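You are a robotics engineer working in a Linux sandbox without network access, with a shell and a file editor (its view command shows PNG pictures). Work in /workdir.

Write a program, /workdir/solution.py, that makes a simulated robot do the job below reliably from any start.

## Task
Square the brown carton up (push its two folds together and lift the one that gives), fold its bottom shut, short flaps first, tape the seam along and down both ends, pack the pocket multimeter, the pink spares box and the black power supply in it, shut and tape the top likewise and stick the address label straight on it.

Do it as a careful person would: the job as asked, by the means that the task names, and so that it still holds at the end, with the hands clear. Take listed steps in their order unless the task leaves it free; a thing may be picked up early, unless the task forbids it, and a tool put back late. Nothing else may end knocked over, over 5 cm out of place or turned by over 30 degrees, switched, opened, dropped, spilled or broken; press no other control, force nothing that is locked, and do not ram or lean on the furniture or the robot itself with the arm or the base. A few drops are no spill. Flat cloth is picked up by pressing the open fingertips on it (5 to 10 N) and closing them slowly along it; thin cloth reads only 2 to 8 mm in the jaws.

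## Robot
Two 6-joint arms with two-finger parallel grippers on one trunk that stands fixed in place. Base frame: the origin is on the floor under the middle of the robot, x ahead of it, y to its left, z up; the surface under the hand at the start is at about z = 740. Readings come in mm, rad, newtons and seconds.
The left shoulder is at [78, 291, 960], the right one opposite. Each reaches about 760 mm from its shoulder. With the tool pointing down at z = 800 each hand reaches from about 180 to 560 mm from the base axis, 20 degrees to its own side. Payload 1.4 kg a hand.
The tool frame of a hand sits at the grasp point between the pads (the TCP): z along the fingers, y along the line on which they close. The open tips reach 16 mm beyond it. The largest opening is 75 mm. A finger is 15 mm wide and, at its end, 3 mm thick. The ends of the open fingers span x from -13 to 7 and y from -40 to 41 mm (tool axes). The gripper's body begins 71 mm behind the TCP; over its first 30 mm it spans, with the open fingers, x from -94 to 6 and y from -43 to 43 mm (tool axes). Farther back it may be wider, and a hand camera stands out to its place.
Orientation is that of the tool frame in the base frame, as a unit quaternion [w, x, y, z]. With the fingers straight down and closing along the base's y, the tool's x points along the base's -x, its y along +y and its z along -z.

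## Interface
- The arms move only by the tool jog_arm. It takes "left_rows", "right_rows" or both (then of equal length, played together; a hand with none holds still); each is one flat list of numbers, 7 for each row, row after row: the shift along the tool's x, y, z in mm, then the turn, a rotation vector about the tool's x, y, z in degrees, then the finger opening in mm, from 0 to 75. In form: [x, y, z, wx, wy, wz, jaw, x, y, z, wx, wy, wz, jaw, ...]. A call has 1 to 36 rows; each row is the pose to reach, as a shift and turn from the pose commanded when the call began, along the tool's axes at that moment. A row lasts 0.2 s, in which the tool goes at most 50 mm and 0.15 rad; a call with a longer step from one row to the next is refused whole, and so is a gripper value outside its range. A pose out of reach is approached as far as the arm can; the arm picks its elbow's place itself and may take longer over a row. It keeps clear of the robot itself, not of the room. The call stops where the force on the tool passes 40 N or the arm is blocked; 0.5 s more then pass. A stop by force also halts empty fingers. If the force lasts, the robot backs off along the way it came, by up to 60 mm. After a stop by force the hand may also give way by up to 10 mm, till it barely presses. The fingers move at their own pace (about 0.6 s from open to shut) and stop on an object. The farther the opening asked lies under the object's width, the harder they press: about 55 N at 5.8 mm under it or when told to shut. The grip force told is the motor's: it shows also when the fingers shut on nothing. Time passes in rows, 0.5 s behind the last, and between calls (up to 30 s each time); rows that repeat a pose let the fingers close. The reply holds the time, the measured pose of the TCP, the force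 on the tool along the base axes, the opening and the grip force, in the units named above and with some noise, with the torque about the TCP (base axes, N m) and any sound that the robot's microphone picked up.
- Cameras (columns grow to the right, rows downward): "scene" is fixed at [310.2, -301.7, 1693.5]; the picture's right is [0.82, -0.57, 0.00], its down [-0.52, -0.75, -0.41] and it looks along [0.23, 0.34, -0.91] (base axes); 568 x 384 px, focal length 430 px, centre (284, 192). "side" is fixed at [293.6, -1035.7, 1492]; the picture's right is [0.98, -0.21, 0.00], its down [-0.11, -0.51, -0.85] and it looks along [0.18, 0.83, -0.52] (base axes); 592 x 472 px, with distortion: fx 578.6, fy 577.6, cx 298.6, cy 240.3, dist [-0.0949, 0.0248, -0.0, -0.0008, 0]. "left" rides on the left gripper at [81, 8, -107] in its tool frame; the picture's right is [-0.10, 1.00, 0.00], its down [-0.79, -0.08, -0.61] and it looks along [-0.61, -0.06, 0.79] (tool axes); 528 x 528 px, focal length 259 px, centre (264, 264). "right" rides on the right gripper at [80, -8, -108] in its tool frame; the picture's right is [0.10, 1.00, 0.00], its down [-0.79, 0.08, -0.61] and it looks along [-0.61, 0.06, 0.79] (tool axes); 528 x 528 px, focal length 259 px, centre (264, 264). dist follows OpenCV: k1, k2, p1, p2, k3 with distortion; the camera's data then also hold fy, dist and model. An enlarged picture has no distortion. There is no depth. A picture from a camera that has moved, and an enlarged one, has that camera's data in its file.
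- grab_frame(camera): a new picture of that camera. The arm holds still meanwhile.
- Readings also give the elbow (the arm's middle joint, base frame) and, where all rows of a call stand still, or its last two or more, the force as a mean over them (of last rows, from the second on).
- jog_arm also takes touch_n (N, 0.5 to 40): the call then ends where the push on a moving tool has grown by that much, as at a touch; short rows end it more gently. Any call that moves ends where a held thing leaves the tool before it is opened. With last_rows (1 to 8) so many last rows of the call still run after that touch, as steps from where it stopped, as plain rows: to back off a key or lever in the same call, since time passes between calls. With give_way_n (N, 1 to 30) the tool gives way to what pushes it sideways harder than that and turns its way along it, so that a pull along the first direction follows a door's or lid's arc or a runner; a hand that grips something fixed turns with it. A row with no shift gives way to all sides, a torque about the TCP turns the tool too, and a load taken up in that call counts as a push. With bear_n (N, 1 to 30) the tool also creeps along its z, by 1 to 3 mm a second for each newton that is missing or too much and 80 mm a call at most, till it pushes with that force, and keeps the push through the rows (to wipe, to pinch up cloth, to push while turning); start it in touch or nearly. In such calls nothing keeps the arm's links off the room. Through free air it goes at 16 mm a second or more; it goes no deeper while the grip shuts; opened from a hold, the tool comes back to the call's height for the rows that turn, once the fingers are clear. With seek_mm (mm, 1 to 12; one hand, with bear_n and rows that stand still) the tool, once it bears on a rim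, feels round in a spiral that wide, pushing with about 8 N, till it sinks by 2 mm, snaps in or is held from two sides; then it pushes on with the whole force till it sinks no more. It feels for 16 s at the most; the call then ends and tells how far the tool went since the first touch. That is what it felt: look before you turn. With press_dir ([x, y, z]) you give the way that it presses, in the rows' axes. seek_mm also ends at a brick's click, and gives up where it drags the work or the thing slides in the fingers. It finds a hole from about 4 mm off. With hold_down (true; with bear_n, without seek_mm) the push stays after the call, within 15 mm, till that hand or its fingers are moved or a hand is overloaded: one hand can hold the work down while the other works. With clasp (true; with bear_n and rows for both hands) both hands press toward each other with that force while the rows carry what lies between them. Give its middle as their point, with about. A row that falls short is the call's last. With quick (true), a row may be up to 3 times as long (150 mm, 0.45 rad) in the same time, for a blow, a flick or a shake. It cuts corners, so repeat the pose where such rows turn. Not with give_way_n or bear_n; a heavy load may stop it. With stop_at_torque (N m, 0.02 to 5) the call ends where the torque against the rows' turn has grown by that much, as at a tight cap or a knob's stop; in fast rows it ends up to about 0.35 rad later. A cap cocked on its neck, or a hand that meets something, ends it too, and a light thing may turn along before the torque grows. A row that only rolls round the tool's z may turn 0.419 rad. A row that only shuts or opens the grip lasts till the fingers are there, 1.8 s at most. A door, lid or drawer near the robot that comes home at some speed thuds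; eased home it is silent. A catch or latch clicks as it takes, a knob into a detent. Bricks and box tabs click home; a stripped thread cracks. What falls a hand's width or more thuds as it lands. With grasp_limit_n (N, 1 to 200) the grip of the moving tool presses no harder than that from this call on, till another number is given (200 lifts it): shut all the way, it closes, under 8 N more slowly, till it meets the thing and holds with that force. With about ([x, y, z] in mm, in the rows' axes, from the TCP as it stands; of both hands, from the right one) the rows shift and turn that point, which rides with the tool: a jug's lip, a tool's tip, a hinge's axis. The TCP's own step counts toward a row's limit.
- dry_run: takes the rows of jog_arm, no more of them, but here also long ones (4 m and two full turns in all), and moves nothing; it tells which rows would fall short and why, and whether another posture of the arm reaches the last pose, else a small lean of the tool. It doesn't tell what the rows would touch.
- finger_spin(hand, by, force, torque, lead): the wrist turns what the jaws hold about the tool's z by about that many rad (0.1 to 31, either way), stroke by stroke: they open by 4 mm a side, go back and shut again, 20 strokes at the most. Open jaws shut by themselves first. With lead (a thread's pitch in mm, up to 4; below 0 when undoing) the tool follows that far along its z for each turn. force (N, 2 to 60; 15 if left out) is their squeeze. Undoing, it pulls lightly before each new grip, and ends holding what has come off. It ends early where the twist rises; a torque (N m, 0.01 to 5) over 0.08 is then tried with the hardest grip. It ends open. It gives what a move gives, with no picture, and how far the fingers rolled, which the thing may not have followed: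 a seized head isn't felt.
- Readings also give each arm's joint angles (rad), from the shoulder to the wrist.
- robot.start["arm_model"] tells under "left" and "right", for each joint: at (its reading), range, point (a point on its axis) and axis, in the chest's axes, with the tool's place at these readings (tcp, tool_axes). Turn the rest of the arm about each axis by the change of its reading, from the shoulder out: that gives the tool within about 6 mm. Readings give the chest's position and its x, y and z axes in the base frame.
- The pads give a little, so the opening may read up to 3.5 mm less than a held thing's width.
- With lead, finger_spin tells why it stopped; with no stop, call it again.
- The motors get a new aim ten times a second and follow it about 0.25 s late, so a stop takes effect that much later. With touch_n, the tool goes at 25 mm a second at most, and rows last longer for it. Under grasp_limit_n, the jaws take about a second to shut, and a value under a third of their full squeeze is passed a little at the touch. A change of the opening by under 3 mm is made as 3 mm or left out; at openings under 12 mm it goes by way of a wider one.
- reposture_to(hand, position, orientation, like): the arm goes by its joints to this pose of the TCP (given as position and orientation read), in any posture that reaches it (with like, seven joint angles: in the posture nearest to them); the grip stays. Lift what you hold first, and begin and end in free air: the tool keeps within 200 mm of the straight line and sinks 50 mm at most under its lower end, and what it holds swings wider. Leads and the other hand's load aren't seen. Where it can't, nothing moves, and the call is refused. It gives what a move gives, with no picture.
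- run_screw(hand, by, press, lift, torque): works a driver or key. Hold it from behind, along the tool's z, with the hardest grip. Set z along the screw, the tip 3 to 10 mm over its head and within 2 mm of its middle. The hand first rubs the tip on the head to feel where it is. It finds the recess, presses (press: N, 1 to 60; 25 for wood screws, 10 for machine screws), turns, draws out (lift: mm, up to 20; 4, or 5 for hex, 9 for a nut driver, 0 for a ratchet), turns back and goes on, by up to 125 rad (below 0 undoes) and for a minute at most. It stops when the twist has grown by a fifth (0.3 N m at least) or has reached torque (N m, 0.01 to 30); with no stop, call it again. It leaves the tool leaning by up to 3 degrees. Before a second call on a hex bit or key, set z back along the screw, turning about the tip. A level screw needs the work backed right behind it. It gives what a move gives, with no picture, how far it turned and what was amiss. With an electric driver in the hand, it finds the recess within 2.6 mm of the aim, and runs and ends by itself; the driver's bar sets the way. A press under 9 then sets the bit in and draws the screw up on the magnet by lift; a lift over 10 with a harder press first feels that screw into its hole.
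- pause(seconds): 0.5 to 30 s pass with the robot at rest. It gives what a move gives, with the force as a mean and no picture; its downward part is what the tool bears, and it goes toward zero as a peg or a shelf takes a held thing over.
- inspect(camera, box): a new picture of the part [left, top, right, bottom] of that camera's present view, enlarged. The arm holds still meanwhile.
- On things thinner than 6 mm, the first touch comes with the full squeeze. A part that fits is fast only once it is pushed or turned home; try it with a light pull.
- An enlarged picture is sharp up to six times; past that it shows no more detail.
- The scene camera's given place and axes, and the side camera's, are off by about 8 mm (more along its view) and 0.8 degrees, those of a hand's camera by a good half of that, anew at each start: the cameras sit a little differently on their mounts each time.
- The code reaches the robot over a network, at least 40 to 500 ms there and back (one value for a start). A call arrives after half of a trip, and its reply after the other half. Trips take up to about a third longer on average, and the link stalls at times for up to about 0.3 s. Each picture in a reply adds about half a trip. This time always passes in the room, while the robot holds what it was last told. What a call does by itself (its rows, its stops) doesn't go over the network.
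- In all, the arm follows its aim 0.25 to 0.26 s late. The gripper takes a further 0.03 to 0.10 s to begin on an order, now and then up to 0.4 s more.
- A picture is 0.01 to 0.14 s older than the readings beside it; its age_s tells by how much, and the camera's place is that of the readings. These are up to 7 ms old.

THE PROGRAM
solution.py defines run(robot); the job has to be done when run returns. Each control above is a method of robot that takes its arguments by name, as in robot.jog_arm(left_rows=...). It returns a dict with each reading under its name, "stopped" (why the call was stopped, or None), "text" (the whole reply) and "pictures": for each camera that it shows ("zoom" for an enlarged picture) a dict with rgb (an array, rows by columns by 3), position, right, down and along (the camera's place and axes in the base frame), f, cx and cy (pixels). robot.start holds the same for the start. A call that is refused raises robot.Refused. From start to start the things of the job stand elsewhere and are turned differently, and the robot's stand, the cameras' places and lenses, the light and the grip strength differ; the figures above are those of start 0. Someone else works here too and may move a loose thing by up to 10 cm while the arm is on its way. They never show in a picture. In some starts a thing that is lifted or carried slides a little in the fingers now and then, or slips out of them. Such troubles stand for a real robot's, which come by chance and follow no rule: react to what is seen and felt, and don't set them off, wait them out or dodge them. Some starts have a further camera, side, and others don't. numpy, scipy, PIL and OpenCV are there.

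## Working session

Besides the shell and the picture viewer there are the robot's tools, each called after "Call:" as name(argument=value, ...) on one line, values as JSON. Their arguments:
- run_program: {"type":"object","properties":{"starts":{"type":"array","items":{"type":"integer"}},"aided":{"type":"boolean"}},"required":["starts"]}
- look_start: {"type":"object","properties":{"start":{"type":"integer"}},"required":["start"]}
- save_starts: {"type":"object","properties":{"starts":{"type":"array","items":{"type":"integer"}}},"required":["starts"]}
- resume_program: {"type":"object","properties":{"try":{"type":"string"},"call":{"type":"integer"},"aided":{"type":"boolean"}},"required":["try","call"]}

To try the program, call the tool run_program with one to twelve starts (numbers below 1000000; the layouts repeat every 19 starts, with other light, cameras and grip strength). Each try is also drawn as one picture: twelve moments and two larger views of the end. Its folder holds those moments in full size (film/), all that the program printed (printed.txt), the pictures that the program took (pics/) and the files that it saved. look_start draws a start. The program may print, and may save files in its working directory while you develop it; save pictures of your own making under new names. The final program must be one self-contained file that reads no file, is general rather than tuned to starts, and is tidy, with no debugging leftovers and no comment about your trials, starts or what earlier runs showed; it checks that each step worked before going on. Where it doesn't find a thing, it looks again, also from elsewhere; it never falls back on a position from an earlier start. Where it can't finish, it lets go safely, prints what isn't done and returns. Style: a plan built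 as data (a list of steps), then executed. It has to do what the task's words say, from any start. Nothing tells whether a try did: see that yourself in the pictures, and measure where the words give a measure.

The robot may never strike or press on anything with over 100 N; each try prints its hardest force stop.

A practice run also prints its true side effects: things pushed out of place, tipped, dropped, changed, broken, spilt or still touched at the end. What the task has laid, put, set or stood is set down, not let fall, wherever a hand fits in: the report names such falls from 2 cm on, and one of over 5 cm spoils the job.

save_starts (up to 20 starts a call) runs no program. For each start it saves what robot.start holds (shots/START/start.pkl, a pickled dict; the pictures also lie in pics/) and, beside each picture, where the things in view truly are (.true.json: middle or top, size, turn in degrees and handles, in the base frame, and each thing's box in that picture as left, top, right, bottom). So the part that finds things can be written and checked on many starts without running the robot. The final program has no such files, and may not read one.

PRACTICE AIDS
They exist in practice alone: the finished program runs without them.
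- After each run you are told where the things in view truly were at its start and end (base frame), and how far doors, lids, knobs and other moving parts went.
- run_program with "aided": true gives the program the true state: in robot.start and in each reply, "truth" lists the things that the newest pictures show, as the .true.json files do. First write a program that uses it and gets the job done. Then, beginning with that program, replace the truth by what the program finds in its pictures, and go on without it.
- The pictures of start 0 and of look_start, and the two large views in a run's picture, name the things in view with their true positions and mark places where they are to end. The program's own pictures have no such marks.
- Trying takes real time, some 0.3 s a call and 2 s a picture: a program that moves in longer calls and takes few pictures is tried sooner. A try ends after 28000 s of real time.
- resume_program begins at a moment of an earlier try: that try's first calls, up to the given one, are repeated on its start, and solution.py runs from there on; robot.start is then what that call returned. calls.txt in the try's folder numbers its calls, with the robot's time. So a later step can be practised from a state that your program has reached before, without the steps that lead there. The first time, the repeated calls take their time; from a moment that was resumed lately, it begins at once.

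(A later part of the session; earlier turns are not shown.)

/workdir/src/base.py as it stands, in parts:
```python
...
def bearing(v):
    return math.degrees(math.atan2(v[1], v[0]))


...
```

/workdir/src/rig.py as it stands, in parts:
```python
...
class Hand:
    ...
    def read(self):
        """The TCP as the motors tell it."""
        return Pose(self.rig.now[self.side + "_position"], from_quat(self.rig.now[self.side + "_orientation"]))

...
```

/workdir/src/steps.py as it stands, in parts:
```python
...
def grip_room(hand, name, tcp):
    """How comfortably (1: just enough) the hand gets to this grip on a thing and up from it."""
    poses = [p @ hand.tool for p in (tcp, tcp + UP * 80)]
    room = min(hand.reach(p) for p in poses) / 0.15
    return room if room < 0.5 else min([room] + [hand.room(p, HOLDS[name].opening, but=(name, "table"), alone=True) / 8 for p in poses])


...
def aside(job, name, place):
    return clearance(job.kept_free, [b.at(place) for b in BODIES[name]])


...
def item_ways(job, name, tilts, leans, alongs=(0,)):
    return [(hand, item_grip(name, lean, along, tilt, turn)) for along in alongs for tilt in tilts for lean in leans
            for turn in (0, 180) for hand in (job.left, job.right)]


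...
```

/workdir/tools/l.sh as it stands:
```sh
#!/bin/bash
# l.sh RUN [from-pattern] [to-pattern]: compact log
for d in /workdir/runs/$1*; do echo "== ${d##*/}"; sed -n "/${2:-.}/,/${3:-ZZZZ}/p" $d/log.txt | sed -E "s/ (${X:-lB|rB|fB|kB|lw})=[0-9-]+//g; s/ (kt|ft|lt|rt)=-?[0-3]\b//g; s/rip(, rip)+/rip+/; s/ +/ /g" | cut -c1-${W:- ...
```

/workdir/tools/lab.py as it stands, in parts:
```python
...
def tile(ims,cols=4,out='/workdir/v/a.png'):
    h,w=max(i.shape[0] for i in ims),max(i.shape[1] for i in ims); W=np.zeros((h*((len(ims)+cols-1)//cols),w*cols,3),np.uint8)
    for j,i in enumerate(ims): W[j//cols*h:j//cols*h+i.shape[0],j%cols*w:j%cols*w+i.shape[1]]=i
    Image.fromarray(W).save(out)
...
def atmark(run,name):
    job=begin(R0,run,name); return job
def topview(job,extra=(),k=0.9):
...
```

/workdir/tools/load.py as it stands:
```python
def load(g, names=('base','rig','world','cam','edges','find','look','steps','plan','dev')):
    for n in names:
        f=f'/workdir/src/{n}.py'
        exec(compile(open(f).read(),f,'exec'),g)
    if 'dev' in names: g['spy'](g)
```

Call:
run_program(starts=[30,34,19,20,21,22,23], aided=true)

```text
start 30: the program ran to its end; ended at 422 s after 149 calls; force stops 0; side effects: none; picture: runs/070_start30/film.png
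truly, at the start (base frame, mm): brown carton middle [275.0, -179.0, 742.0], turned -56.0 degrees; pocket multimeter middle [227.0, 108.0, 754.0], turned -95.0 degrees; brown carton inside top [240.0, -203.0, 818.0], turned -56.0 degrees; pink spares box middle [227.0, 11.0, 754.0], turned -176.0 degrees; black power supply middle [521.0, 86.0, 755.0], turned -67.0 degrees; address label middle [339.0, 60.0, 815.0], turned -84.0 degrees; label feeder middle [365.0, 63.0, 777.0], turned -84.0 degrees; brown carton left wall middle [255.0, -150.0, 748.0], turned to 2.0 degrees (shut 90.0, open 0.0); brown carton left top flap middle [323.0, -104.0, 748.0], turned to 0.0 degrees (shut 90.0, open 0.0); brown carton left bottom flap middle [187.0, -197.0, 748.0], turned to 0.0 degrees (shut 90.0, open 0.0); brown carton front top flap middle [346.0, -131.0, 742.0], turned to 0.0 degrees (shut 90.0, open 0.0); brown carton front bottom flap middle [203.0, -228.0, 742.0], turned to 0.0 degrees (shut 90.0, open 0.0); brown carton back wall middle [359.0, -304.0, 751.0], turned to 178.0 degrees (shut 90.0, open 0.0); brown carton back top flap middle [430.0, -255.0, 751.0], turned to 0.0 degrees (shut 90.0, open 0.0); brown carton back bottom flap middle [288.0, -352.0, 751.0], turned to 0.0 degrees (shut 90.0, open 0.0); brown carton right wall middle [379.0, -333.0, 744.0], turned to 2.0 degrees (shut 90.0, open 0.0)
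truly, at the end (base frame, mm): pocket multimeter middle [238.0, 236.0, 754.0], turned -150.0 degrees; brown carton inside top [240.0, -203.0, 818.0], turned -56.0 degrees; pink spares box middle [259.0, 65.0, 754.0], turned -176.0 degrees; black power supply middle [521.0, 86.0, 755.0], turned -67.0 degrees; address label middle [339.0, 60.0, 815.0], turned -84.0 degrees; brown carton right bottom flap middle [311.0, -379.0, 744.0], turned to -0.0 degrees (shut 90.0, open 0.0); brown carton back bottom flap middle [288.0, -352.0, 751.0], turned to 0.0 degrees (shut 90.0, open 0.0); brown carton right wall middle [379.0, -333.0, 744.0], turned to 2.0 degrees (shut 90.0, open 0.0); blue tape gun middle [433.0, -599.0, 769.0], turned 1.0 degrees; brown carton back wall middle [359.0, -304.0, 751.0], turned to 178.0 degrees (shut 90.0, open 0.0); brown carton back top flap middle [430.0, -255.0, 751.0], turned to 0.0 degrees (shut 90.0, open 0.0); brown carton front bottom flap middle [203.0, -228.0, 742.0], turned to 0.0 degrees (shut 90.0, open 0.0); brown carton left bottom flap middle [187.0, -197.0, 748.0], turned to 0.0 degrees (shut 90.0, open 0.0); label feeder middle [365.0, 63.0, 777.0], turned -84.0 degrees; brown carton left wall middle [255.0, -150.0, 748.0], turned to 2.0 degrees (shut 90.0, open 0.0); brown carton front top flap middle [346.0, -131.0, 742.0], turned to 0.0 degrees (shut 90.0, open 0.0)
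truly, parts that move: brown carton left wall turns from 90 (shut) to 0 (open) degrees: 2 at the start, 2 to 2 on the way, 2 at the end; brown carton left top flap turns from 90 (shut) to 0 (open) degrees: 0 at the start, 0 to 0 on the way, 0 at the end; brown carton left bottom flap turns from 90 (shut) to 0 (open) degrees: 0 at the start, 0 to 0 on the way, 0 at the end; brown carton front top flap turns from 90 (shut) to 0 (open) degrees: 0 at the start, 0 to 0 on the way, 0 at the end; brown carton front bottom flap turns from 90 (shut) to 0 (open) degrees: 0 at the start, 0 to 0 on the way, 0 at the end; brown carton back wall turns from 90 (shut) to 0 (open) degrees: 178 at the start, 178 to 178 on the way, 178 at the end; brown carton back top flap turns from 90 (shut) to 0 (open) degrees: 0 at the start, 0 to 0 on the way, 0 at the end; brown carton back bottom flap turns from 90 (shut) to 0 (open) degrees: 0 at the start, 0 to 0 on the way, 0 at the end
make room: the pink spares box is not in the fingers
make room: there is no other place for the pink spares box
make room: there is no other place for the pink spares box
make room: there is no other place for the pink spares box
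make room: there is no other place for the pink spares box
make room: there is no other place for the pink spares box

start 34: the program ran to its end; ended at 1583 s after 588 calls; force stops 0; side effects: none; picture: runs/070_start34/film.png
truly, at the start (base frame, mm): pocket multimeter middle [522.0, 100.0, 754.0], turned -177.0 degrees; brown carton inside top [474.0, -219.0, 818.0], turned -61.0 degrees; pink spares box middle [474.0, -19.0, 754.0], turned -83.0 degrees; black power supply middle [679.0, -35.0, 755.0], turned 148.0 degrees; address label middle [662.0, 105.0, 815.0], turned -103.0 degrees; brown carton left bottom flap middle [422.0, -208.0, 748.0], turned to 0.0 degrees (shut 90.0, open 0.0); brown carton front bottom flap middle [435.0, -240.0, 742.0], turned to 0.0 degrees (shut 90.0, open 0.0); brown carton left wall middle [494.0, -168.0, 748.0], turned to 2.0 degrees (shut 90.0, open 0.0); brown carton left top flap middle [567.0, -129.0, 748.0], turned to 0.0 degrees (shut 90.0, open 0.0); brown carton back bottom flap middle [507.0, -372.0, 751.0], turned to 0.0 degrees (shut 90.0, open 0.0); brown carton front top flap middle [587.0, -158.0, 742.0], turned to 0.0 degrees (shut 90.0, open 0.0); brown carton back wall middle [583.0, -331.0, 751.0], turned to 178.0 degrees (shut 90.0, open 0.0); brown carton right bottom flap middle [527.0, -401.0, 744.0], turned to -0.0 degrees (shut 90.0, open 0.0); brown carton right wall middle [599.0, -362.0, 744.0], turned to 2.0 degrees (shut 90.0, open 0.0); brown carton back top flap middle [658.0, -290.0, 751.0], turned to 0.0 degrees (shut 90.0, open 0.0); brown carton right top flap middle [672.0, -322.0, 744.0], turned to -0.0 degrees (shut 90.0, open 0.0)
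truly, at the end (base frame, mm): brown carton middle [524.0, -117.0, 790.0], turned -54.0 degrees; pocket multimeter middle [428.0, -193.0, 762.0], turned -144.0 degrees; brown carton inside top [462.0, -162.0, 748.0], turned -54.0 degrees; pink spares box middle [466.0, -112.0, 761.0], turned 36.0 degrees; black power supply middle [521.0, -194.0, 762.0], turned 37.0 degrees; address label middle [492.0, -148.0, 840.0], turned -145.0 degrees; brown carton back top flap middle [434.0, -189.0, 838.0], turned to 90.2 degrees (shut 90.0, open 0.0); brown carton right top flap middle [505.0, -225.0, 834.0], turned to 90.0 degrees (shut 90.0, open 0.0); brown carton front top flap middle [493.0, -139.0, 838.0], turned to 90.3 degrees (shut 90.0, open 0.0); brown carton left top flap middle [422.0, -103.0, 834.0], turned to 90.0 degrees (shut 90.0, open 0.0); brown carton back wall middle [403.0, -211.0, 790.0], turned to 92.5 degrees (shut 90.0, open 0.0); brown carton right wall middle [529.0, -255.0, 790.0], turned to 87.5 degrees (shut 90.0, open 0.0); brown carton left wall middle [399.0, -73.0, 790.0], turned to 87.5 degrees (shut 90.0, open 0.0); brown carton back bottom flap middle [434.0, -189.0, 742.0], turned to 90.0 degrees (shut 90.0, open 0.0); brown carton right bottom flap middle [505.0, -225.0, 745.0], turned to 89.7 degrees (shut 90.0, open 0.0); brown carton front bottom flap middle [493.0, -139.0, 742.0], turned to 90.0 degrees (shut 90.0, open 0.0)
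truly, parts that move: brown carton left bottom flap turns from 90 (shut) to 0 (open) degrees: 0 at the start, 0 to 154.4 on the way, 89.7 at the end; brown carton front bottom flap turns from 90 (shut) to 0 (open) degrees: 0 at the start, -8.7 to 90.3 on the way, 90 at the end; brown carton left wall turns from 90 (shut) to 0 (open) degrees: 2 at the start, 2 to 135 on the way, 87.5 at the end; brown carton left top flap turns from 90 (shut) to 0 (open) degrees: 0 at the start, -0.4 to 139.7 on the way, 90 at the end; brown carton back bottom flap turns from 90 (shut) to 0 (open) degrees: 0 at the start, -3.1 to 90.4 on the way, 90 at the end; brown carton front top flap turns from 90 (shut) to 0 (open) degrees: 0 at the start, -1.6 to 90.4 on the way, 90.3 at the end; brown carton back wall turns from 90 (shut) to 0 (open) degrees: 178 at the start, 45 to 178 on the way, 92.5 at the end; brown carton right bottom flap turns from 90 (shut) to 0 (open) degrees: -0 at the start, -0 to 138.9 on the way, 89.7 at the end
pack the pocket multimeter: a hand was stopped: stopped in row 6 (right hand): the held thing left the tool; the commanded pose is now the measured one

start 19: the program ran to its end; ended at 1653 s after 579 calls; force stops 0; side effects: none; picture: runs/070_start19/film.png
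truly, at the start (base frame, mm): brown carton middle [516.0, -66.0, 742.0], turned -89.0 degrees; pocket multimeter middle [516.0, 271.0, 754.0], turned -132.0 degrees; brown carton inside top [474.0, -66.0, 818.0], turned -89.0 degrees; pink spares box middle [389.0, 198.0, 754.0], turned 136.0 degrees; black power supply middle [501.0, 120.0, 755.0], turned 1.0 degrees; address label middle [629.0, 182.0, 815.0], turned -87.0 degrees; brown carton left bottom flap middle [433.0, -32.0, 748.0], turned to 0.0 degrees (shut 90.0, open 0.0); brown carton front bottom flap middle [430.0, -67.0, 742.0], turned to 0.0 degrees (shut 90.0, open 0.0); brown carton back bottom flap middle [432.0, -217.0, 751.0], turned to 0.0 degrees (shut 90.0, open 0.0); brown carton left wall middle [516.0, -31.0, 748.0], turned to 2.0 degrees (shut 90.0, open 0.0); brown carton right bottom flap middle [436.0, -252.0, 744.0], turned to -0.0 degrees (shut 90.0, open 0.0); label feeder middle [655.0, 184.0, 777.0], turned -87.0 degrees; brown carton back wall middle [518.0, -216.0, 751.0], turned to 178.0 degrees (shut 90.0, open 0.0); brown carton left top flap middle [598.0, -29.0, 748.0], turned to 0.0 degrees (shut 90.0, open 0.0); brown carton right wall middle [519.0, -251.0, 744.0], turned to 2.0 degrees (shut 90.0, open 0.0); brown carton front top flap middle [602.0, -65.0, 742.0], turned to 0.0 degrees (shut 90.0, open 0.0)
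truly, at the end (base frame, mm): brown carton middle [495.0, -124.0, 790.0], turned -59.0 degrees; pocket multimeter middle [392.0, -193.0, 762.0], turned 31.0 degrees; brown carton inside top [428.0, -163.0, 748.0], turned -59.0 degrees; pink spares box middle [436.0, -117.0, 761.0], turned -148.0 degrees; black power supply middle [484.0, -202.0, 762.0], turned -149.0 degrees; address label middle [458.0, -153.0, 840.0], turned -149.0 degrees; brown carton back top flap middle [398.0, -188.0, 838.0], turned to 90.2 degrees (shut 90.0, open 0.0); brown carton right top flap middle [466.0, -230.0, 834.0], turned to 90.0 degrees (shut 90.0, open 0.0); brown carton front top flap middle [462.0, -143.0, 838.0], turned to 90.3 degrees (shut 90.0, open 0.0); brown carton left top flap middle [394.0, -101.0, 834.0], turned to 90.0 degrees (shut 90.0, open 0.0); brown carton back wall middle [366.0, -208.0, 790.0], turned to 92.6 degrees (shut 90.0, open 0.0); brown carton right wall middle [487.0, -262.0, 790.0], turned to 87.4 degrees (shut 90.0, open 0.0); brown carton right bottom flap middle [466.0, -230.0, 745.0], turned to 89.7 degrees (shut 90.0, open 0.0); brown carton back bottom flap middle [398.0, -188.0, 742.0], turned to 90.0 degrees (shut 90.0, open 0.0); brown carton left wall middle [373.0, -69.0, 790.0], turned to 87.4 degrees (shut 90.0, open 0.0); brown carton front bottom flap middle [462.0, -143.0, 742.0], turned to 90.0 degrees (shut 90.0, open 0.0)
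truly, parts that move: brown carton left bottom flap turns from 90 (shut) to 0 (open) degrees: 0 at the start, 0 to 152 on the way, 89.7 at the end; brown carton front bottom flap turns from 90 (shut) to 0 (open) degrees: 0 at the start, -8.2 to 90.4 on the way, 90 at the end; brown carton back bottom flap turns from 90 (shut) to 0 (open) degrees: 0 at the start, -1.8 to 90.4 on the way, 90 at the end; brown carton left wall turns from 90 (shut) to 0 (open) degrees: 2 at the start, 2 to 135 on the way, 87.4 at the end; brown carton right bottom flap turns from 90 (shut) to 0 (open) degrees: -0 at the start, -0 to 140.4 on the way, 89.7 at the end; brown carton back wall turns from 90 (shut) to 0 (open) degrees: 178 at the start, 45 to 178 on the way, 92.6 at the end; brown carton left top flap turns from 90 (shut) to 0 (open) degrees: 0 at the start, -0.3 to 139.8 on the way, 90 at the end; brown carton right wall turns from 90 (shut) to 0 (open) degrees: 2 at the start, 2 to 135 on the way, 87.4 at the end
pack the pocket multimeter: the pocket multimeter is not in the fingers

start 20: the program ran to its end; ended at 1754 s after 582 calls; force stops 0; side effects: none; picture: runs/070_start20/film.png
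truly, at the start (base frame, mm): brown carton middle [321.0, -202.0, 742.0], turned -101.0 degrees; pocket multimeter middle [311.0, 192.0, 754.0], turned -145.0 degrees; brown carton inside top [280.0, -194.0, 818.0], turned -101.0 degrees; pink spares box middle [278.0, 38.0, 754.0], turned -130.0 degrees; black power supply middle [399.0, -10.0, 755.0], turned 79.0 degrees; address label middle [542.0, 63.0, 815.0], turned -115.0 degrees; brown carton left wall middle [328.0, -167.0, 748.0], turned to 2.0 degrees (shut 90.0, open 0.0); brown carton left top flap middle [409.0, -183.0, 748.0], turned to 0.0 degrees (shut 90.0, open 0.0); brown carton front top flap middle [406.0, -218.0, 742.0], turned to 0.0 degrees (shut 90.0, open 0.0); brown carton left bottom flap middle [247.0, -152.0, 748.0], turned to 0.0 degrees (shut 90.0, open 0.0); brown carton front bottom flap middle [237.0, -185.0, 742.0], turned to 0.0 degrees (shut 90.0, open 0.0); brown carton back wall middle [293.0, -349.0, 751.0], turned to 178.0 degrees (shut 90.0, open 0.0); brown carton back top flap middle [378.0, -365.0, 751.0], turned to 0.0 degrees (shut 90.0, open 0.0); brown carton back bottom flap middle [208.0, -333.0, 751.0], turned to 0.0 degrees (shut 90.0, open 0.0); brown carton right wall middle [286.0, -384.0, 744.0], turned to 2.0 degrees (shut 90.0, open 0.0); brown carton right top flap middle [367.0, -399.0, 744.0], turned to -0.0 degrees (shut 90.0, open 0.0)
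truly, at the end (base frame, mm): brown carton middle [485.0, -120.0, 790.0], turned -60.0 degrees; pocket multimeter middle [382.0, -186.0, 762.0], turned -151.0 degrees; brown carton inside top [419.0, -158.0, 748.0], turned -60.0 degrees; pink spares box middle [427.0, -113.0, 761.0], turned -150.0 degrees; black power supply middle [474.0, -196.0, 762.0], turned 33.0 degrees; address label middle [448.0, -144.0, 840.0], turned -150.0 degrees; brown carton back top flap middle [389.0, -183.0, 838.0], turned to 90.2 degrees (shut 90.0, open 0.0); brown carton front top flap middle [452.0, -139.0, 838.0], turned to 90.3 degrees (shut 90.0, open 0.0); brown carton left top flap middle [385.0, -97.0, 834.0], turned to 90.0 degrees (shut 90.0, open 0.0); brown carton right top flap middle [456.0, -226.0, 834.0], turned to 90.0 degrees (shut 90.0, open 0.0); brown carton left wall middle [364.0, -65.0, 790.0], turned to 87.5 degrees (shut 90.0, open 0.0); brown carton back wall middle [356.0, -203.0, 790.0], turned to 92.5 degrees (shut 90.0, open 0.0); brown carton left bottom flap middle [385.0, -97.0, 745.0], turned to 89.7 degrees (shut 90.0, open 0.0); label feeder middle [566.0, 52.0, 777.0], turned -115.0 degrees; brown carton right wall middle [477.0, -258.0, 790.0], turned to 87.5 degrees (shut 90.0, open 0.0); brown carton front bottom flap middle [452.0, -139.0, 742.0], turned to 90.0 degrees (shut 90.0, open 0.0)
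truly, parts that move: brown carton left wall turns from 90 (shut) to 0 (open) degrees: 2 at the start, 2 to 135 on the way, 87.5 at the end; brown carton left top flap turns from 90 (shut) to 0 (open) degrees: 0 at the start, -0.5 to 139.8 on the way, 90 at the end; brown carton front top flap turns from 90 (shut) to 0 (open) degrees: 0 at the start, -1.7 to 90.4 on the way, 90.3 at the end; brown carton left bottom flap turns from 90 (shut) to 0 (open) degrees: 0 at the start, 0 to 151.2 on the way, 89.7 at the end; brown carton front bottom flap turns from 90 (shut) to 0 (open) degrees: 0 at the start, -8.6 to 90.4 on the way, 90 at the end; brown carton back wall turns from 90 (shut) to 0 (open) degrees: 178 at the start, 45 to 178 on the way, 92.5 at the end; brown carton back top flap turns from 90 (shut) to 0 (open) degrees: 0 at the start, -4.8 to 90.3 on the way, 90.2 at the end; brown carton back bottom flap turns from 90 (shut) to 0 (open) degrees: 0 at the start, -2.3 to 90.4 on the way, 90 at the end
pack the pink spares box: a hand was stopped: stopped in row 8 (right hand): the force on the tool changed by as much as was asked; the commanded pose now lies on the row's line, as far along as the tool got

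start 21: the program ran to its end; ended at 1630 s after 571 calls; force stops 0; side effects: none; picture: runs/070_start21/film.png
truly, at the start (base frame, mm): brown carton middle [481.0, -155.0, 742.0], turned -90.0 degrees; pocket multimeter middle [504.0, 32.0, 754.0], turned -174.0 degrees; brown carton inside top [438.0, -155.0, 818.0], turned -90.0 degrees; pink spares box middle [356.0, 53.0, 754.0], turned -37.0 degrees; black power supply middle [612.0, 7.0, 755.0], turned 27.0 degrees; address label middle [615.0, 130.0, 815.0], turned -90.0 degrees; brown carton left bottom flap middle [398.0, -120.0, 748.0], turned to 0.0 degrees (shut 90.0, open 0.0); brown carton front bottom flap middle [394.0, -155.0, 742.0], turned to 0.0 degrees (shut 90.0, open 0.0); brown carton back bottom flap middle [394.0, -305.0, 751.0], turned to 0.0 degrees (shut 90.0, open 0.0); brown carton left wall middle [480.0, -120.0, 748.0], turned to 2.0 degrees (shut 90.0, open 0.0); brown carton right bottom flap middle [398.0, -340.0, 744.0], turned to -0.0 degrees (shut 90.0, open 0.0); brown carton back wall middle [480.0, -305.0, 751.0], turned to 178.0 degrees (shut 90.0, open 0.0); brown carton right wall middle [480.0, -340.0, 744.0], turned to 2.0 degrees (shut 90.0, open 0.0); brown carton left top flap middle [563.0, -120.0, 748.0], turned to 0.0 degrees (shut 90.0, open 0.0); brown carton front top flap middle [567.0, -155.0, 742.0], turned to 0.0 degrees (shut 90.0, open 0.0); brown carton back top flap middle [567.0, -305.0, 751.0], turned to 0.0 degrees (shut 90.0, open 0.0)
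truly, at the end (base frame, mm): brown carton middle [506.0, -118.0, 790.0], turned -60.0 degrees; pocket multimeter middle [400.0, -182.0, 762.0], turned 29.0 degrees; brown carton inside top [440.0, -157.0, 748.0], turned -60.0 degrees; pink spares box middle [447.0, -113.0, 761.0], turned 31.0 degrees; black power supply middle [494.0, -194.0, 762.0], turned 31.0 degrees; address label middle [465.0, -145.0, 840.0], turned -149.0 degrees; brown carton back top flap middle [410.0, -182.0, 838.0], turned to 90.2 degrees (shut 90.0, open 0.0); brown carton right top flap middle [477.0, -224.0, 834.0], turned to 90.0 degrees (shut 90.0, open 0.0); brown carton left top flap middle [406.0, -95.0, 834.0], turned to 90.0 degrees (shut 90.0, open 0.0); brown carton front top flap middle [473.0, -137.0, 838.0], turned to 90.3 degrees (shut 90.0, open 0.0); brown carton left wall middle [385.0, -63.0, 790.0], turned to 87.4 degrees (shut 90.0, open 0.0); brown carton back wall middle [377.0, -201.0, 790.0], turned to 92.6 degrees (shut 90.0, open 0.0); brown carton right wall middle [498.0, -256.0, 790.0], turned to 87.4 degrees (shut 90.0, open 0.0); brown carton right bottom flap middle [477.0, -224.0, 745.0], turned to 89.7 degrees (shut 90.0, open 0.0); brown carton back bottom flap middle [410.0, -182.0, 742.0], turned to 90.0 degrees (shut 90.0, open 0.0); brown carton left bottom flap middle [406.0, -95.0, 745.0], turned to 89.7 degrees (shut 90.0, open 0.0)
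truly, parts that move: brown carton left bottom flap turns from 90 (shut) to 0 (open) degrees: 0 at the start, 0 to 153.2 on the way, 89.7 at the end; brown carton front bottom flap turns from 90 (shut) to 0 (open) degrees: 0 at the start, -9.9 to 90.4 on the way, 90 at the end; brown carton back bottom flap turns from 90 (shut) to 0 (open) degrees: 0 at the start, -2.2 to 90.3 on the way, 90 at the end; brown carton left wall turns from 90 (shut) to 0 (open) degrees: 2 at the start, 2 to 135 on the way, 87.4 at the end; brown carton right bottom flap turns from 90 (shut) to 0 (open) degrees: -0 at the start, -0 to 139.3 on the way, 89.7 at the end; brown carton back wall turns from 90 (shut) to 0 (open) degrees: 178 at the start, 45 to 178 on the way, 92.6 at the end; brown carton right wall turns from 90 (shut) to 0 (open) degrees: 2 at the start, 2 to 135 on the way, 87.4 at the end; brown carton left top flap turns from 90 (shut) to 0 (open) degrees: 0 at the start, 0 to 139.8 on the way, 90 at the end

start 22: the program ran to its end; ended at 1387 s after 519 calls; force stops 0; side effects: none; picture: runs/070_start22/film.png
truly, at the start (base frame, mm): brown carton middle [360.0, -172.0, 742.0], turned -93.0 degrees; pocket multimeter middle [281.0, 144.0, 754.0], turned -89.0 degrees; brown carton inside top [318.0, -170.0, 818.0], turned -93.0 degrees; pink spares box middle [283.0, 43.0, 754.0], turned 11.0 degrees; black power supply middle [408.0, 39.0, 755.0], turned -84.0 degrees; address label middle [397.0, 182.0, 815.0], turned -101.0 degrees; brown carton left bottom flap middle [280.0, -133.0, 748.0], turned to 0.0 degrees (shut 90.0, open 0.0); brown carton front bottom flap middle [274.0, -168.0, 742.0], turned to 0.0 degrees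 (shut 90.0, open 0.0); brown carton left wall middle [362.0, -137.0, 748.0], turned to 2.0 degrees (shut 90.0, open 0.0); brown carton left top flap middle [444.0, -141.0, 748.0], turned to 0.0 degrees (shut 90.0, open 0.0); brown carton front top flap middle [446.0, -177.0, 742.0], turned to 0.0 degrees (shut 90.0, open 0.0); brown carton back bottom flap middle [267.0, -318.0, 751.0], turned to 0.0 degrees (shut 90.0, open 0.0); brown carton back wall middle [353.0, -322.0, 751.0], turned to 178.0 degrees (shut 90.0, open 0.0); label feeder middle [422.0, 177.0, 777.0], turned -101.0 degrees; brown carton right bottom flap middle [269.0, -353.0, 744.0], turned to -0.0 degrees (shut 90.0, open 0.0); brown carton right wall middle [351.0, -357.0, 744.0], turned to 2.0 degrees (shut 90.0, open 0.0)
truly, at the end (base frame, mm): brown carton middle [482.0, -121.0, 790.0], turned -60.0 degrees; pocket multimeter middle [377.0, -183.0, 762.0], turned 27.0 degrees; brown carton inside top [415.0, -159.0, 748.0], turned -60.0 degrees; pink spares box middle [419.0, -110.0, 761.0], turned 32.0 degrees; black power supply middle [468.0, -196.0, 762.0], turned -149.0 degrees; address label middle [442.0, -146.0, 840.0], turned -148.0 degrees; brown carton back top flap middle [384.0, -182.0, 838.0], turned to 90.2 degrees (shut 90.0, open 0.0); brown carton right top flap middle [452.0, -225.0, 834.0], turned to 90.0 degrees (shut 90.0, open 0.0); brown carton front top flap middle [449.0, -140.0, 838.0], turned to 90.3 degrees (shut 90.0, open 0.0); brown carton back wall middle [351.0, -202.0, 790.0], turned to 91.7 degrees (shut 90.0, open 0.0); brown carton left top flap middle [380.0, -97.0, 834.0], turned to 90.0 degrees (shut 90.0, open 0.0); brown carton right wall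 middle [472.0, -258.0, 790.0], turned to 88.3 degrees (shut 90.0, open 0.0); brown carton right bottom flap middle [452.0, -225.0, 745.0], turned to 89.7 degrees (shut 90.0, open 0.0); brown carton back bottom flap middle [384.0, -182.0, 742.0], turned to 90.0 degrees (shut 90.0, open 0.0); brown carton left wall middle [360.0, -65.0, 790.0], turned to 88.3 degrees (shut 90.0, open 0.0); brown carton front bottom flap middle [449.0, -140.0, 742.0], turned to 90.0 degrees (shut 90.0, open 0.0)
truly, parts that move: brown carton left bottom flap turns from 90 (shut) to 0 (open) degrees: 0 at the start, 0 to 151.2 on the way, 89.7 at the end; brown carton front bottom flap turns from 90 (shut) to 0 (open) degrees: 0 at the start, -7.9 to 90.4 on the way, 90 at the end; brown carton left wall turns from 90 (shut) to 0 (open) degrees: 2 at the start, 2 to 135 on the way, 88.3 at the end; brown carton left top flap turns from 90 (shut) to 0 (open) degrees: 0 at the start, 0 to 139.7 on the way, 90 at the end; brown carton front top flap turns from 90 (shut) to 0 (open) degrees: 0 at the start, -1.7 to 90.4 on the way, 90.3 at the end; brown carton back bottom flap turns from 90 (shut) to 0 (open) degrees: 0 at the start, -1.9 to 90.4 on the way, 90 at the end; brown carton back wall turns from 90 (shut) to 0 (open) degrees: 178 at the start, 45 to 178 on the way, 91.7 at the end; brown carton right bottom flap turns from 90 (shut) to 0 (open) degrees: -0 at the start, -0 to 142.8 on the way, 89.7 at the end

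start 23: the program ran to its end; ended at 1479 s after 584 calls; force stops 0; side effects: none; picture: runs/070_start23/film.png
truly, at the start (base frame, mm): pocket multimeter middle [271.0, 73.0, 754.0], turned 87.0 degrees; brown carton inside top [285.0, -253.0, 818.0], turned -75.0 degrees; pink spares box middle [249.0, -14.0, 754.0], turned -81.0 degrees; black power supply middle [408.0, 108.0, 755.0], turned 172.0 degrees; address label middle [492.0, 10.0, 815.0], turned -82.0 degrees; brown carton left wall middle [317.0, -209.0, 748.0], turned to 2.0 degrees (shut 90.0, open 0.0); brown carton left bottom flap middle [237.0, -230.0, 748.0], turned to 0.0 degrees (shut 90.0, open 0.0); brown carton front bottom flap middle [242.0, -265.0, 742.0], turned to 0.0 degrees (shut 90.0, open 0.0); brown carton left top flap middle [396.0, -187.0, 748.0], turned to 0.0 degrees (shut 90.0, open 0.0); brown carton front top flap middle [409.0, -220.0, 742.0], turned to 0.0 degrees (shut 90.0, open 0.0); brown carton back wall middle [365.0, -387.0, 751.0], turned to 178.0 degrees (shut 90.0, open 0.0); brown carton back bottom flap middle [282.0, -410.0, 751.0], turned to 0.0 degrees (shut 90.0, open 0.0); brown carton back top flap middle [448.0, -365.0, 751.0], turned to 0.0 degrees (shut 90.0, open 0.0); brown carton right wall middle [374.0, -421.0, 744.0], turned to 2.0 degrees (shut 90.0, open 0.0); brown carton right bottom flap middle [295.0, -443.0, 744.0], turned to -0.0 degrees (shut 90.0, open 0.0); brown carton right top flap middle [454.0, -400.0, 744.0], turned to -0.0 degrees (shut 90.0, open 0.0)
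truly, at the end (base frame, mm): brown carton middle [490.0, -129.0, 790.0], turned -59.0 degrees; pocket multimeter middle [386.0, -196.0, 762.0], turned 31.0 degrees; brown carton inside top [425.0, -169.0, 748.0], turned -59.0 degrees; pink spares box middle [430.0, -120.0, 761.0], turned -151.0 degrees; black power supply middle [481.0, -205.0, 762.0], turned 33.0 degrees; address label middle [454.0, -155.0, 840.0], turned -147.0 degrees; brown carton left top flap middle [387.0, -107.0, 834.0], turned to 90.0 degrees (shut 90.0, open 0.0); brown carton back top flap middle [393.0, -191.0, 838.0], turned to 90.3 degrees (shut 90.0, open 0.0); brown carton front top flap middle [458.0, -149.0, 838.0], turned to 90.3 degrees (shut 90.0, open 0.0); brown carton left wall middle [367.0, -75.0, 790.0], turned to 88.9 degrees (shut 90.0, open 0.0); brown carton back wall middle [360.0, -211.0, 790.0], turned to 91.1 degrees (shut 90.0, open 0.0); brown carton right top flap middle [463.0, -233.0, 834.0], turned to 90.0 degrees (shut 90.0, open 0.0); brown carton left bottom flap middle [387.0, -107.0, 745.0], turned to 89.7 degrees (shut 90.0, open 0.0); brown carton back bottom flap middle [393.0, -191.0, 742.0], turned to 90.0 degrees (shut 90.0, open 0.0); brown carton front bottom flap middle [458.0, -149.0, 742.0], turned to 90.0 degrees (shut 90.0, open 0.0); brown carton right wall middle [484.0, -265.0, 790.0], turned to 88.9 degrees (shut 90.0, open 0.0)
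truly, parts that move: brown carton left wall turns from 90 (shut) to 0 (open) degrees: 2 at the start, 2 to 135 on the way, 88.9 at the end; brown carton left bottom flap turns from 90 (shut) to 0 (open) degrees: 0 at the start, 0 to 151.6 on the way, 89.7 at the end; brown carton front bottom flap turns from 90 (shut) to 0 (open) degrees: 0 at the start, -6 to 90.4 on the way, 90 at the end; brown carton left top flap turns from 90 (shut) to 0 (open) degrees: 0 at the start, 0 to 139.8 on the way, 90 at the end; brown carton front top flap turns from 90 (shut) to 0 (open) degrees: 0 at the start, -2.3 to 90.4 on the way, 90.3 at the end; brown carton back wall turns from 90 (shut) to 0 (open) degrees: 178 at the start, 45 to 178 on the way, 91.1 at the end; brown carton back bottom flap turns from 90 (shut) to 0 (open) degrees: 0 at the start, -2.9 to 90.4 on the way, 90 at the end; brown carton back top flap turns from 90 (shut) to 0 (open) degrees: 0 at the start, -3.4 to 90.4 on the way, 90.3 at the end
pack the black power supply: a hand was stopped: stopped in row 5 (right hand): the held thing left the tool; the commanded pose is now the measured one
```

```bash
cd /workdir; W=150 tools/l.sh 070_start30 1 8 | head -32; for s in 34 19 20 21 22 23; do grep -E 'TROUBLE|^label|!!|UNSURE' runs/070_start$s/log.txt | grep -v 'see box' | sed 's/ lm.*//' | cut -c1-190; done; cat > /tmp/w/c8.py <<'E'
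exec(open('/workdir/tools/lab.py').read())
ims=[]
for m in ('trouble1','trouble3'):
    job=atmark('070_start30',m); ims.append(topview(job,k=0.6)); print(m,job.edge,job.brink,{n.split()[-1]:(np.round(p.p[:2]).tolist(),round(bearing(p.R[:,0]))) for n,p in job.places.items()})
    for name in (METER,SPARES):
        ways=item_ways(job, name, (0, 6, -6, 12, -12), (0, 15, -15, 30, -30, 45, -45, 58, -58), (0, 22, -22))
        print(name,aside(job,name,job.places[name]),sorted([(round(grip_room(h,name,job.places[name]@g),2),h.side) for h,g in ways])[-4:])
im=np.array(Image.open(sorted(glob.glob('/workdir/runs/070_start30/s*trouble_scene.png'))[-1]).convert('RGB')); ims.append(im)
tile(ims,2)
E
python3 /tmp/w/c8.py | sed 's/np.float64//g'
```

```text
== 070_start30
survey edge 154.0 368.0 worst 2.7
MARK survey call 61 t=144
MARK share call 61 t=144
 see multimeter p29 e0.47 c0.62 d0.2 moved [2.2 0.2] err [ 0.6 -1. ] -0.8
dragged -1.3 lm1,-3,1 F1,-2,2 rm0,0,0 F0,0,0 C 275 -179 742 -56 0
 see multimeter p30 e0.16 c0.37 d0.4 UNSURE moved [24.5 21. ] err [-1.4 -0.9] 10.2
 see multimeter p30 e0.48 c0.51 d0.2 moved [25.7 31.1] err [ 0.6 -1.9] 0.1
 see pink p31 e0.66 c0.47 d0.2 moved [0.4 0.6] err [ 0.1 -0.4] -0.1
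took pink spares box 0.0 lm0,1,-1 F0,0,0 rm-1,0,0 F1,-1,0 C 275 -179 742 -56 0
TROUBLE room the pink spares box is not in the fingers @make_room:259>move_aside:254>shift_item:239>shift:156>pick_up:105
 at lm0,1,-1 F0,0,0 rm-1,0,0 F1,-1,0 C 275 -179 742 -56 0
MARK trouble1 call 78 t=220
 see pink p33 e0.67 c0.85 d0.3 moved [60.1 0.3] err [3.8 0.2] 0.2
 see pink p33 e0.77 c0.87 d0.3 moved [62.6 1.2] err [ 0.6 -0. ] 1.1
 see multimeter p35 e0.49 c0.45 d0.3 moved [2.4 2.9] err [0.8 0.5] 3.1
dragged -3.3 lm2,0,0 F0,0,0 rm-3,-5,0 F-2,-6,9 C 275 -179 742 -56 0
 see multimeter p36 e0.54 c0.63 d0.3 moved [8.5 1.6] err [ 0.2 -0.1] -0.3
 see multimeter p37 e0.49 c0.60 d0.2 moved [1.5 0.1] err [-1.2 -0.1] -0.4
took pocket multimeter 55.8 lm1,-1,0 F0,0,0 rm0,-1,-2 F0,0,0 C 275 -179 742 -56 0
held 60.5 [ 3.1 1.4 -2.5] 1.5 lm0,-1,0 F0,-1,-3 rm0,-1,-2 F0,0,0 C 275 -179 742 -56 0
held 78.7 [-0.3 0. 0.1] -0.5 lm-2,0,0 F2,-1,-2 rm0,-1,-2 F0,0,1 C 275 -179 742 -56 0
 see multimeter p40 e0.52 c0.22 d0.2 UNSURE moved [2.6 0.7] err [-0.4 -1.1] -0.5
 see multimeter p40 e0.52 c0.22 d0.2 UNSURE moved [2.6 0.7] err [-0.4 -1.1] -0.5
 see multimeter p41 e0.55 c0.62 d0.2 moved [3. 0.6] err [-0.4 -1.5] -0.4
TROUBLE room there is no other place for the pink spares box @make_room:261
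 at lm-1,0,-1 F-1,0,-1 rm0,-1,-2 F0,0,0 C 275 -179 742 -56 0
MARK trouble2 call 117 t=328
TROUBLE room there is no other place for the pink spares box @make_room:261
 at lm0,1,0 F1,1,1 rm-2,-2,0 F0,1,0 C 275 -179 742 -56 0
MARK trouble3 call 125 t=343
TROUBLE room there is no other place for the pink spares box @make_room:261
   see gun p64 e0.68 c0.14 d0.2 UNSURE moved [2.1 0.2] err [-1.1 -2.4] 0.4
   see gun p64 e0.68 c0.14 d0.2 UNSURE moved [2.1 0.2] err [-1.1 -2.4] 0.4
   see gun p71 e0.67 c0.14 d0.1 UNSURE moved [2.1 0.6] err [-0.3 -2.3] 0.3
   see gun p71 e0.67 c0.14 d0.1 UNSURE moved [2.1 0.6] err [-0.3 -2.3] 0.3
   !! call 308 stopped in row 6 (right hand): the held thing left the tool; the commanded pose is now the measured one []
TROUBLE pm a hand was stopped: stopped in row 6 (right hand): the held thing left the tool; the commanded pose is now the measured one @pack:727>pick_up:107
   see multimeter p93 e0.17 c0.01 d0.5 UNSURE moved [84.4 87.6] err [-238.7 -181.1] -39.0
   see pink p105 e0.24 c0.45 d0.5 UNSURE moved [49.5  2. ] err [-18.9   0.6] -0.6
   see gun p138 e0.69 c0.12 d0.1 UNSURE moved [0.4 0.2] err [-1.2 -2.6] 0.3
   see gun p138 e0.69 c0.12 d0.1 UNSURE moved [0.4 0.2] err [-1.2 -2.6] 0.3
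   see gun p145 e0.68 c0.14 d0.1 UNSURE moved [2.7 0.7] err [-0.8 -1.7] 0.1
   see gun p145 e0.68 c0.14 d0.1 UNSURE moved [2.7 0.7] err [-0.8 -1.7] 0.1
label 83.3 [-4.7  4.3 -1.9] [ 0.   0.  -0.7] [-0.5  0.7 -2.2] 
   see multimeter p87 e0.47 c0.22 d0.2 UNSURE moved [1.5 1.1] err [-2.7 -0.5] -0.4
   see multimeter p87 e0.47 c0.22 d0.2 UNSURE moved [1.5 1.1] err [-2.7 -0.5] -0.4
TROUBLE pm the pocket multimeter is not in the fingers @pack:727>pick_up:105
   see multimeter p94 e0.13 c0.03 d0.7 UNSURE moved [72.9  0.4] err [  28.1 -190.6] -17.5
   see multimeter p95 e0.08 c0.12 d1.8 UNSURE moved [45.6  7.7] err [-52.   -5.5] 8.0
   see multimeter p95 e0.00 c0.00 d1.0 UNSURE moved [145.3  49.1] err [-48.  105.4] -48.9
   see multimeter p97 e0.17 c0.21 d0.8 UNSURE moved [50.8  6.5] err [-46.3  -4.4] 6.8
label 82.2 [0.1 5.2 0.8] [0.  0.  0.7] [-0.3 -0.8  1.1] 
   !! call 343 stopped in row 8 (right hand): the force on the tool changed by as much as was asked; the commanded pose now lies on the row's line, as far along as the tool got []
TROUBLE pp a hand was stopped: stopped in row 8 (right hand): the force on the tool changed by as much as was asked; the commanded pose now lies on the row's line, as far along as the tool g
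   see pink p108 e0.25 c0.00 d0.5 UNSURE moved [82.3 93.1] err [ 194.9 -204.2] 74.0
label 87.5 [-4.2 -0.7 -2.2] [ 0.   0.  -0.4] [-0.8  1.9 -2.5] 
label 86.9 [ 1.6  0.7 -2.9] [0.  0.  1.1] [-1.4  2.  -0.4] 
label 87.1 [ 1.4  0.6 -1.2] [0.  0.  1.5] [-1.8  1.7 -0.7] 
   !! call 395 stopped in row 5 (right hand): the held thing left the tool; the commanded pose is now the measured one []
TROUBLE ps a hand was stopped: stopped in row 5 (right hand): the held thing left the tool; the commanded pose is now the measured one @pack:727>pick_up:107
   see supply p123 e0.14 c0.00 d0.8 UNSURE moved [3.  3.3] err [271.5  90.1] 38.4
label 82.8 [-0.3  4.3  0.5] [0.  0.  0.5] [-0.6 -1.1  1.3] 
trouble1 154.0 368.0 {'carton': ([274.0, -182.0], -56), 'multimeter': ([215.0, 172.0], -37), 'box': ([226.0, 8.0], -86), 'supply': ([521.0, 83.0], -157), 'label': ([338.0, 57.0], -84), 'gun': ([466.0, -593.0], 2), 'leaflet': ([609.0, -248.0], -85)}
pocket multimeter 49.82803466178032 [((0.37), 'right'), ((0.42), 'left'), ((0.43), 'left'), ((0.47), 'left')]
pink spares box -12.90681204894004 [((1.09), 'right'), ((1.2), 'left'), ((1.33), 'left'), ((1.66), 'left')]
trouble3 154.0 368.0 {'carton': ([274.0, -182.0], -56), 'multimeter': ([237.0, 233.0], -61), 'box': ([259.0, 62.0], -85), 'supply': ([521.0, 83.0], -157), 'label': ([338.0, 57.0], -84), 'gun': ([466.0, -593.0], 2), 'leaflet': ([609.0, -248.0], -85)}
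pocket multimeter 98.56808922314951 [((3.19), 'left'), ((3.72), 'left'), ((3.9), 'left'), ((4.34), 'left')]
pink spares box -12.999999999999986 [((0.26), 'left'), ((0.35), 'left'), ((0.36), 'left'), ((0.43), 'right')]
```

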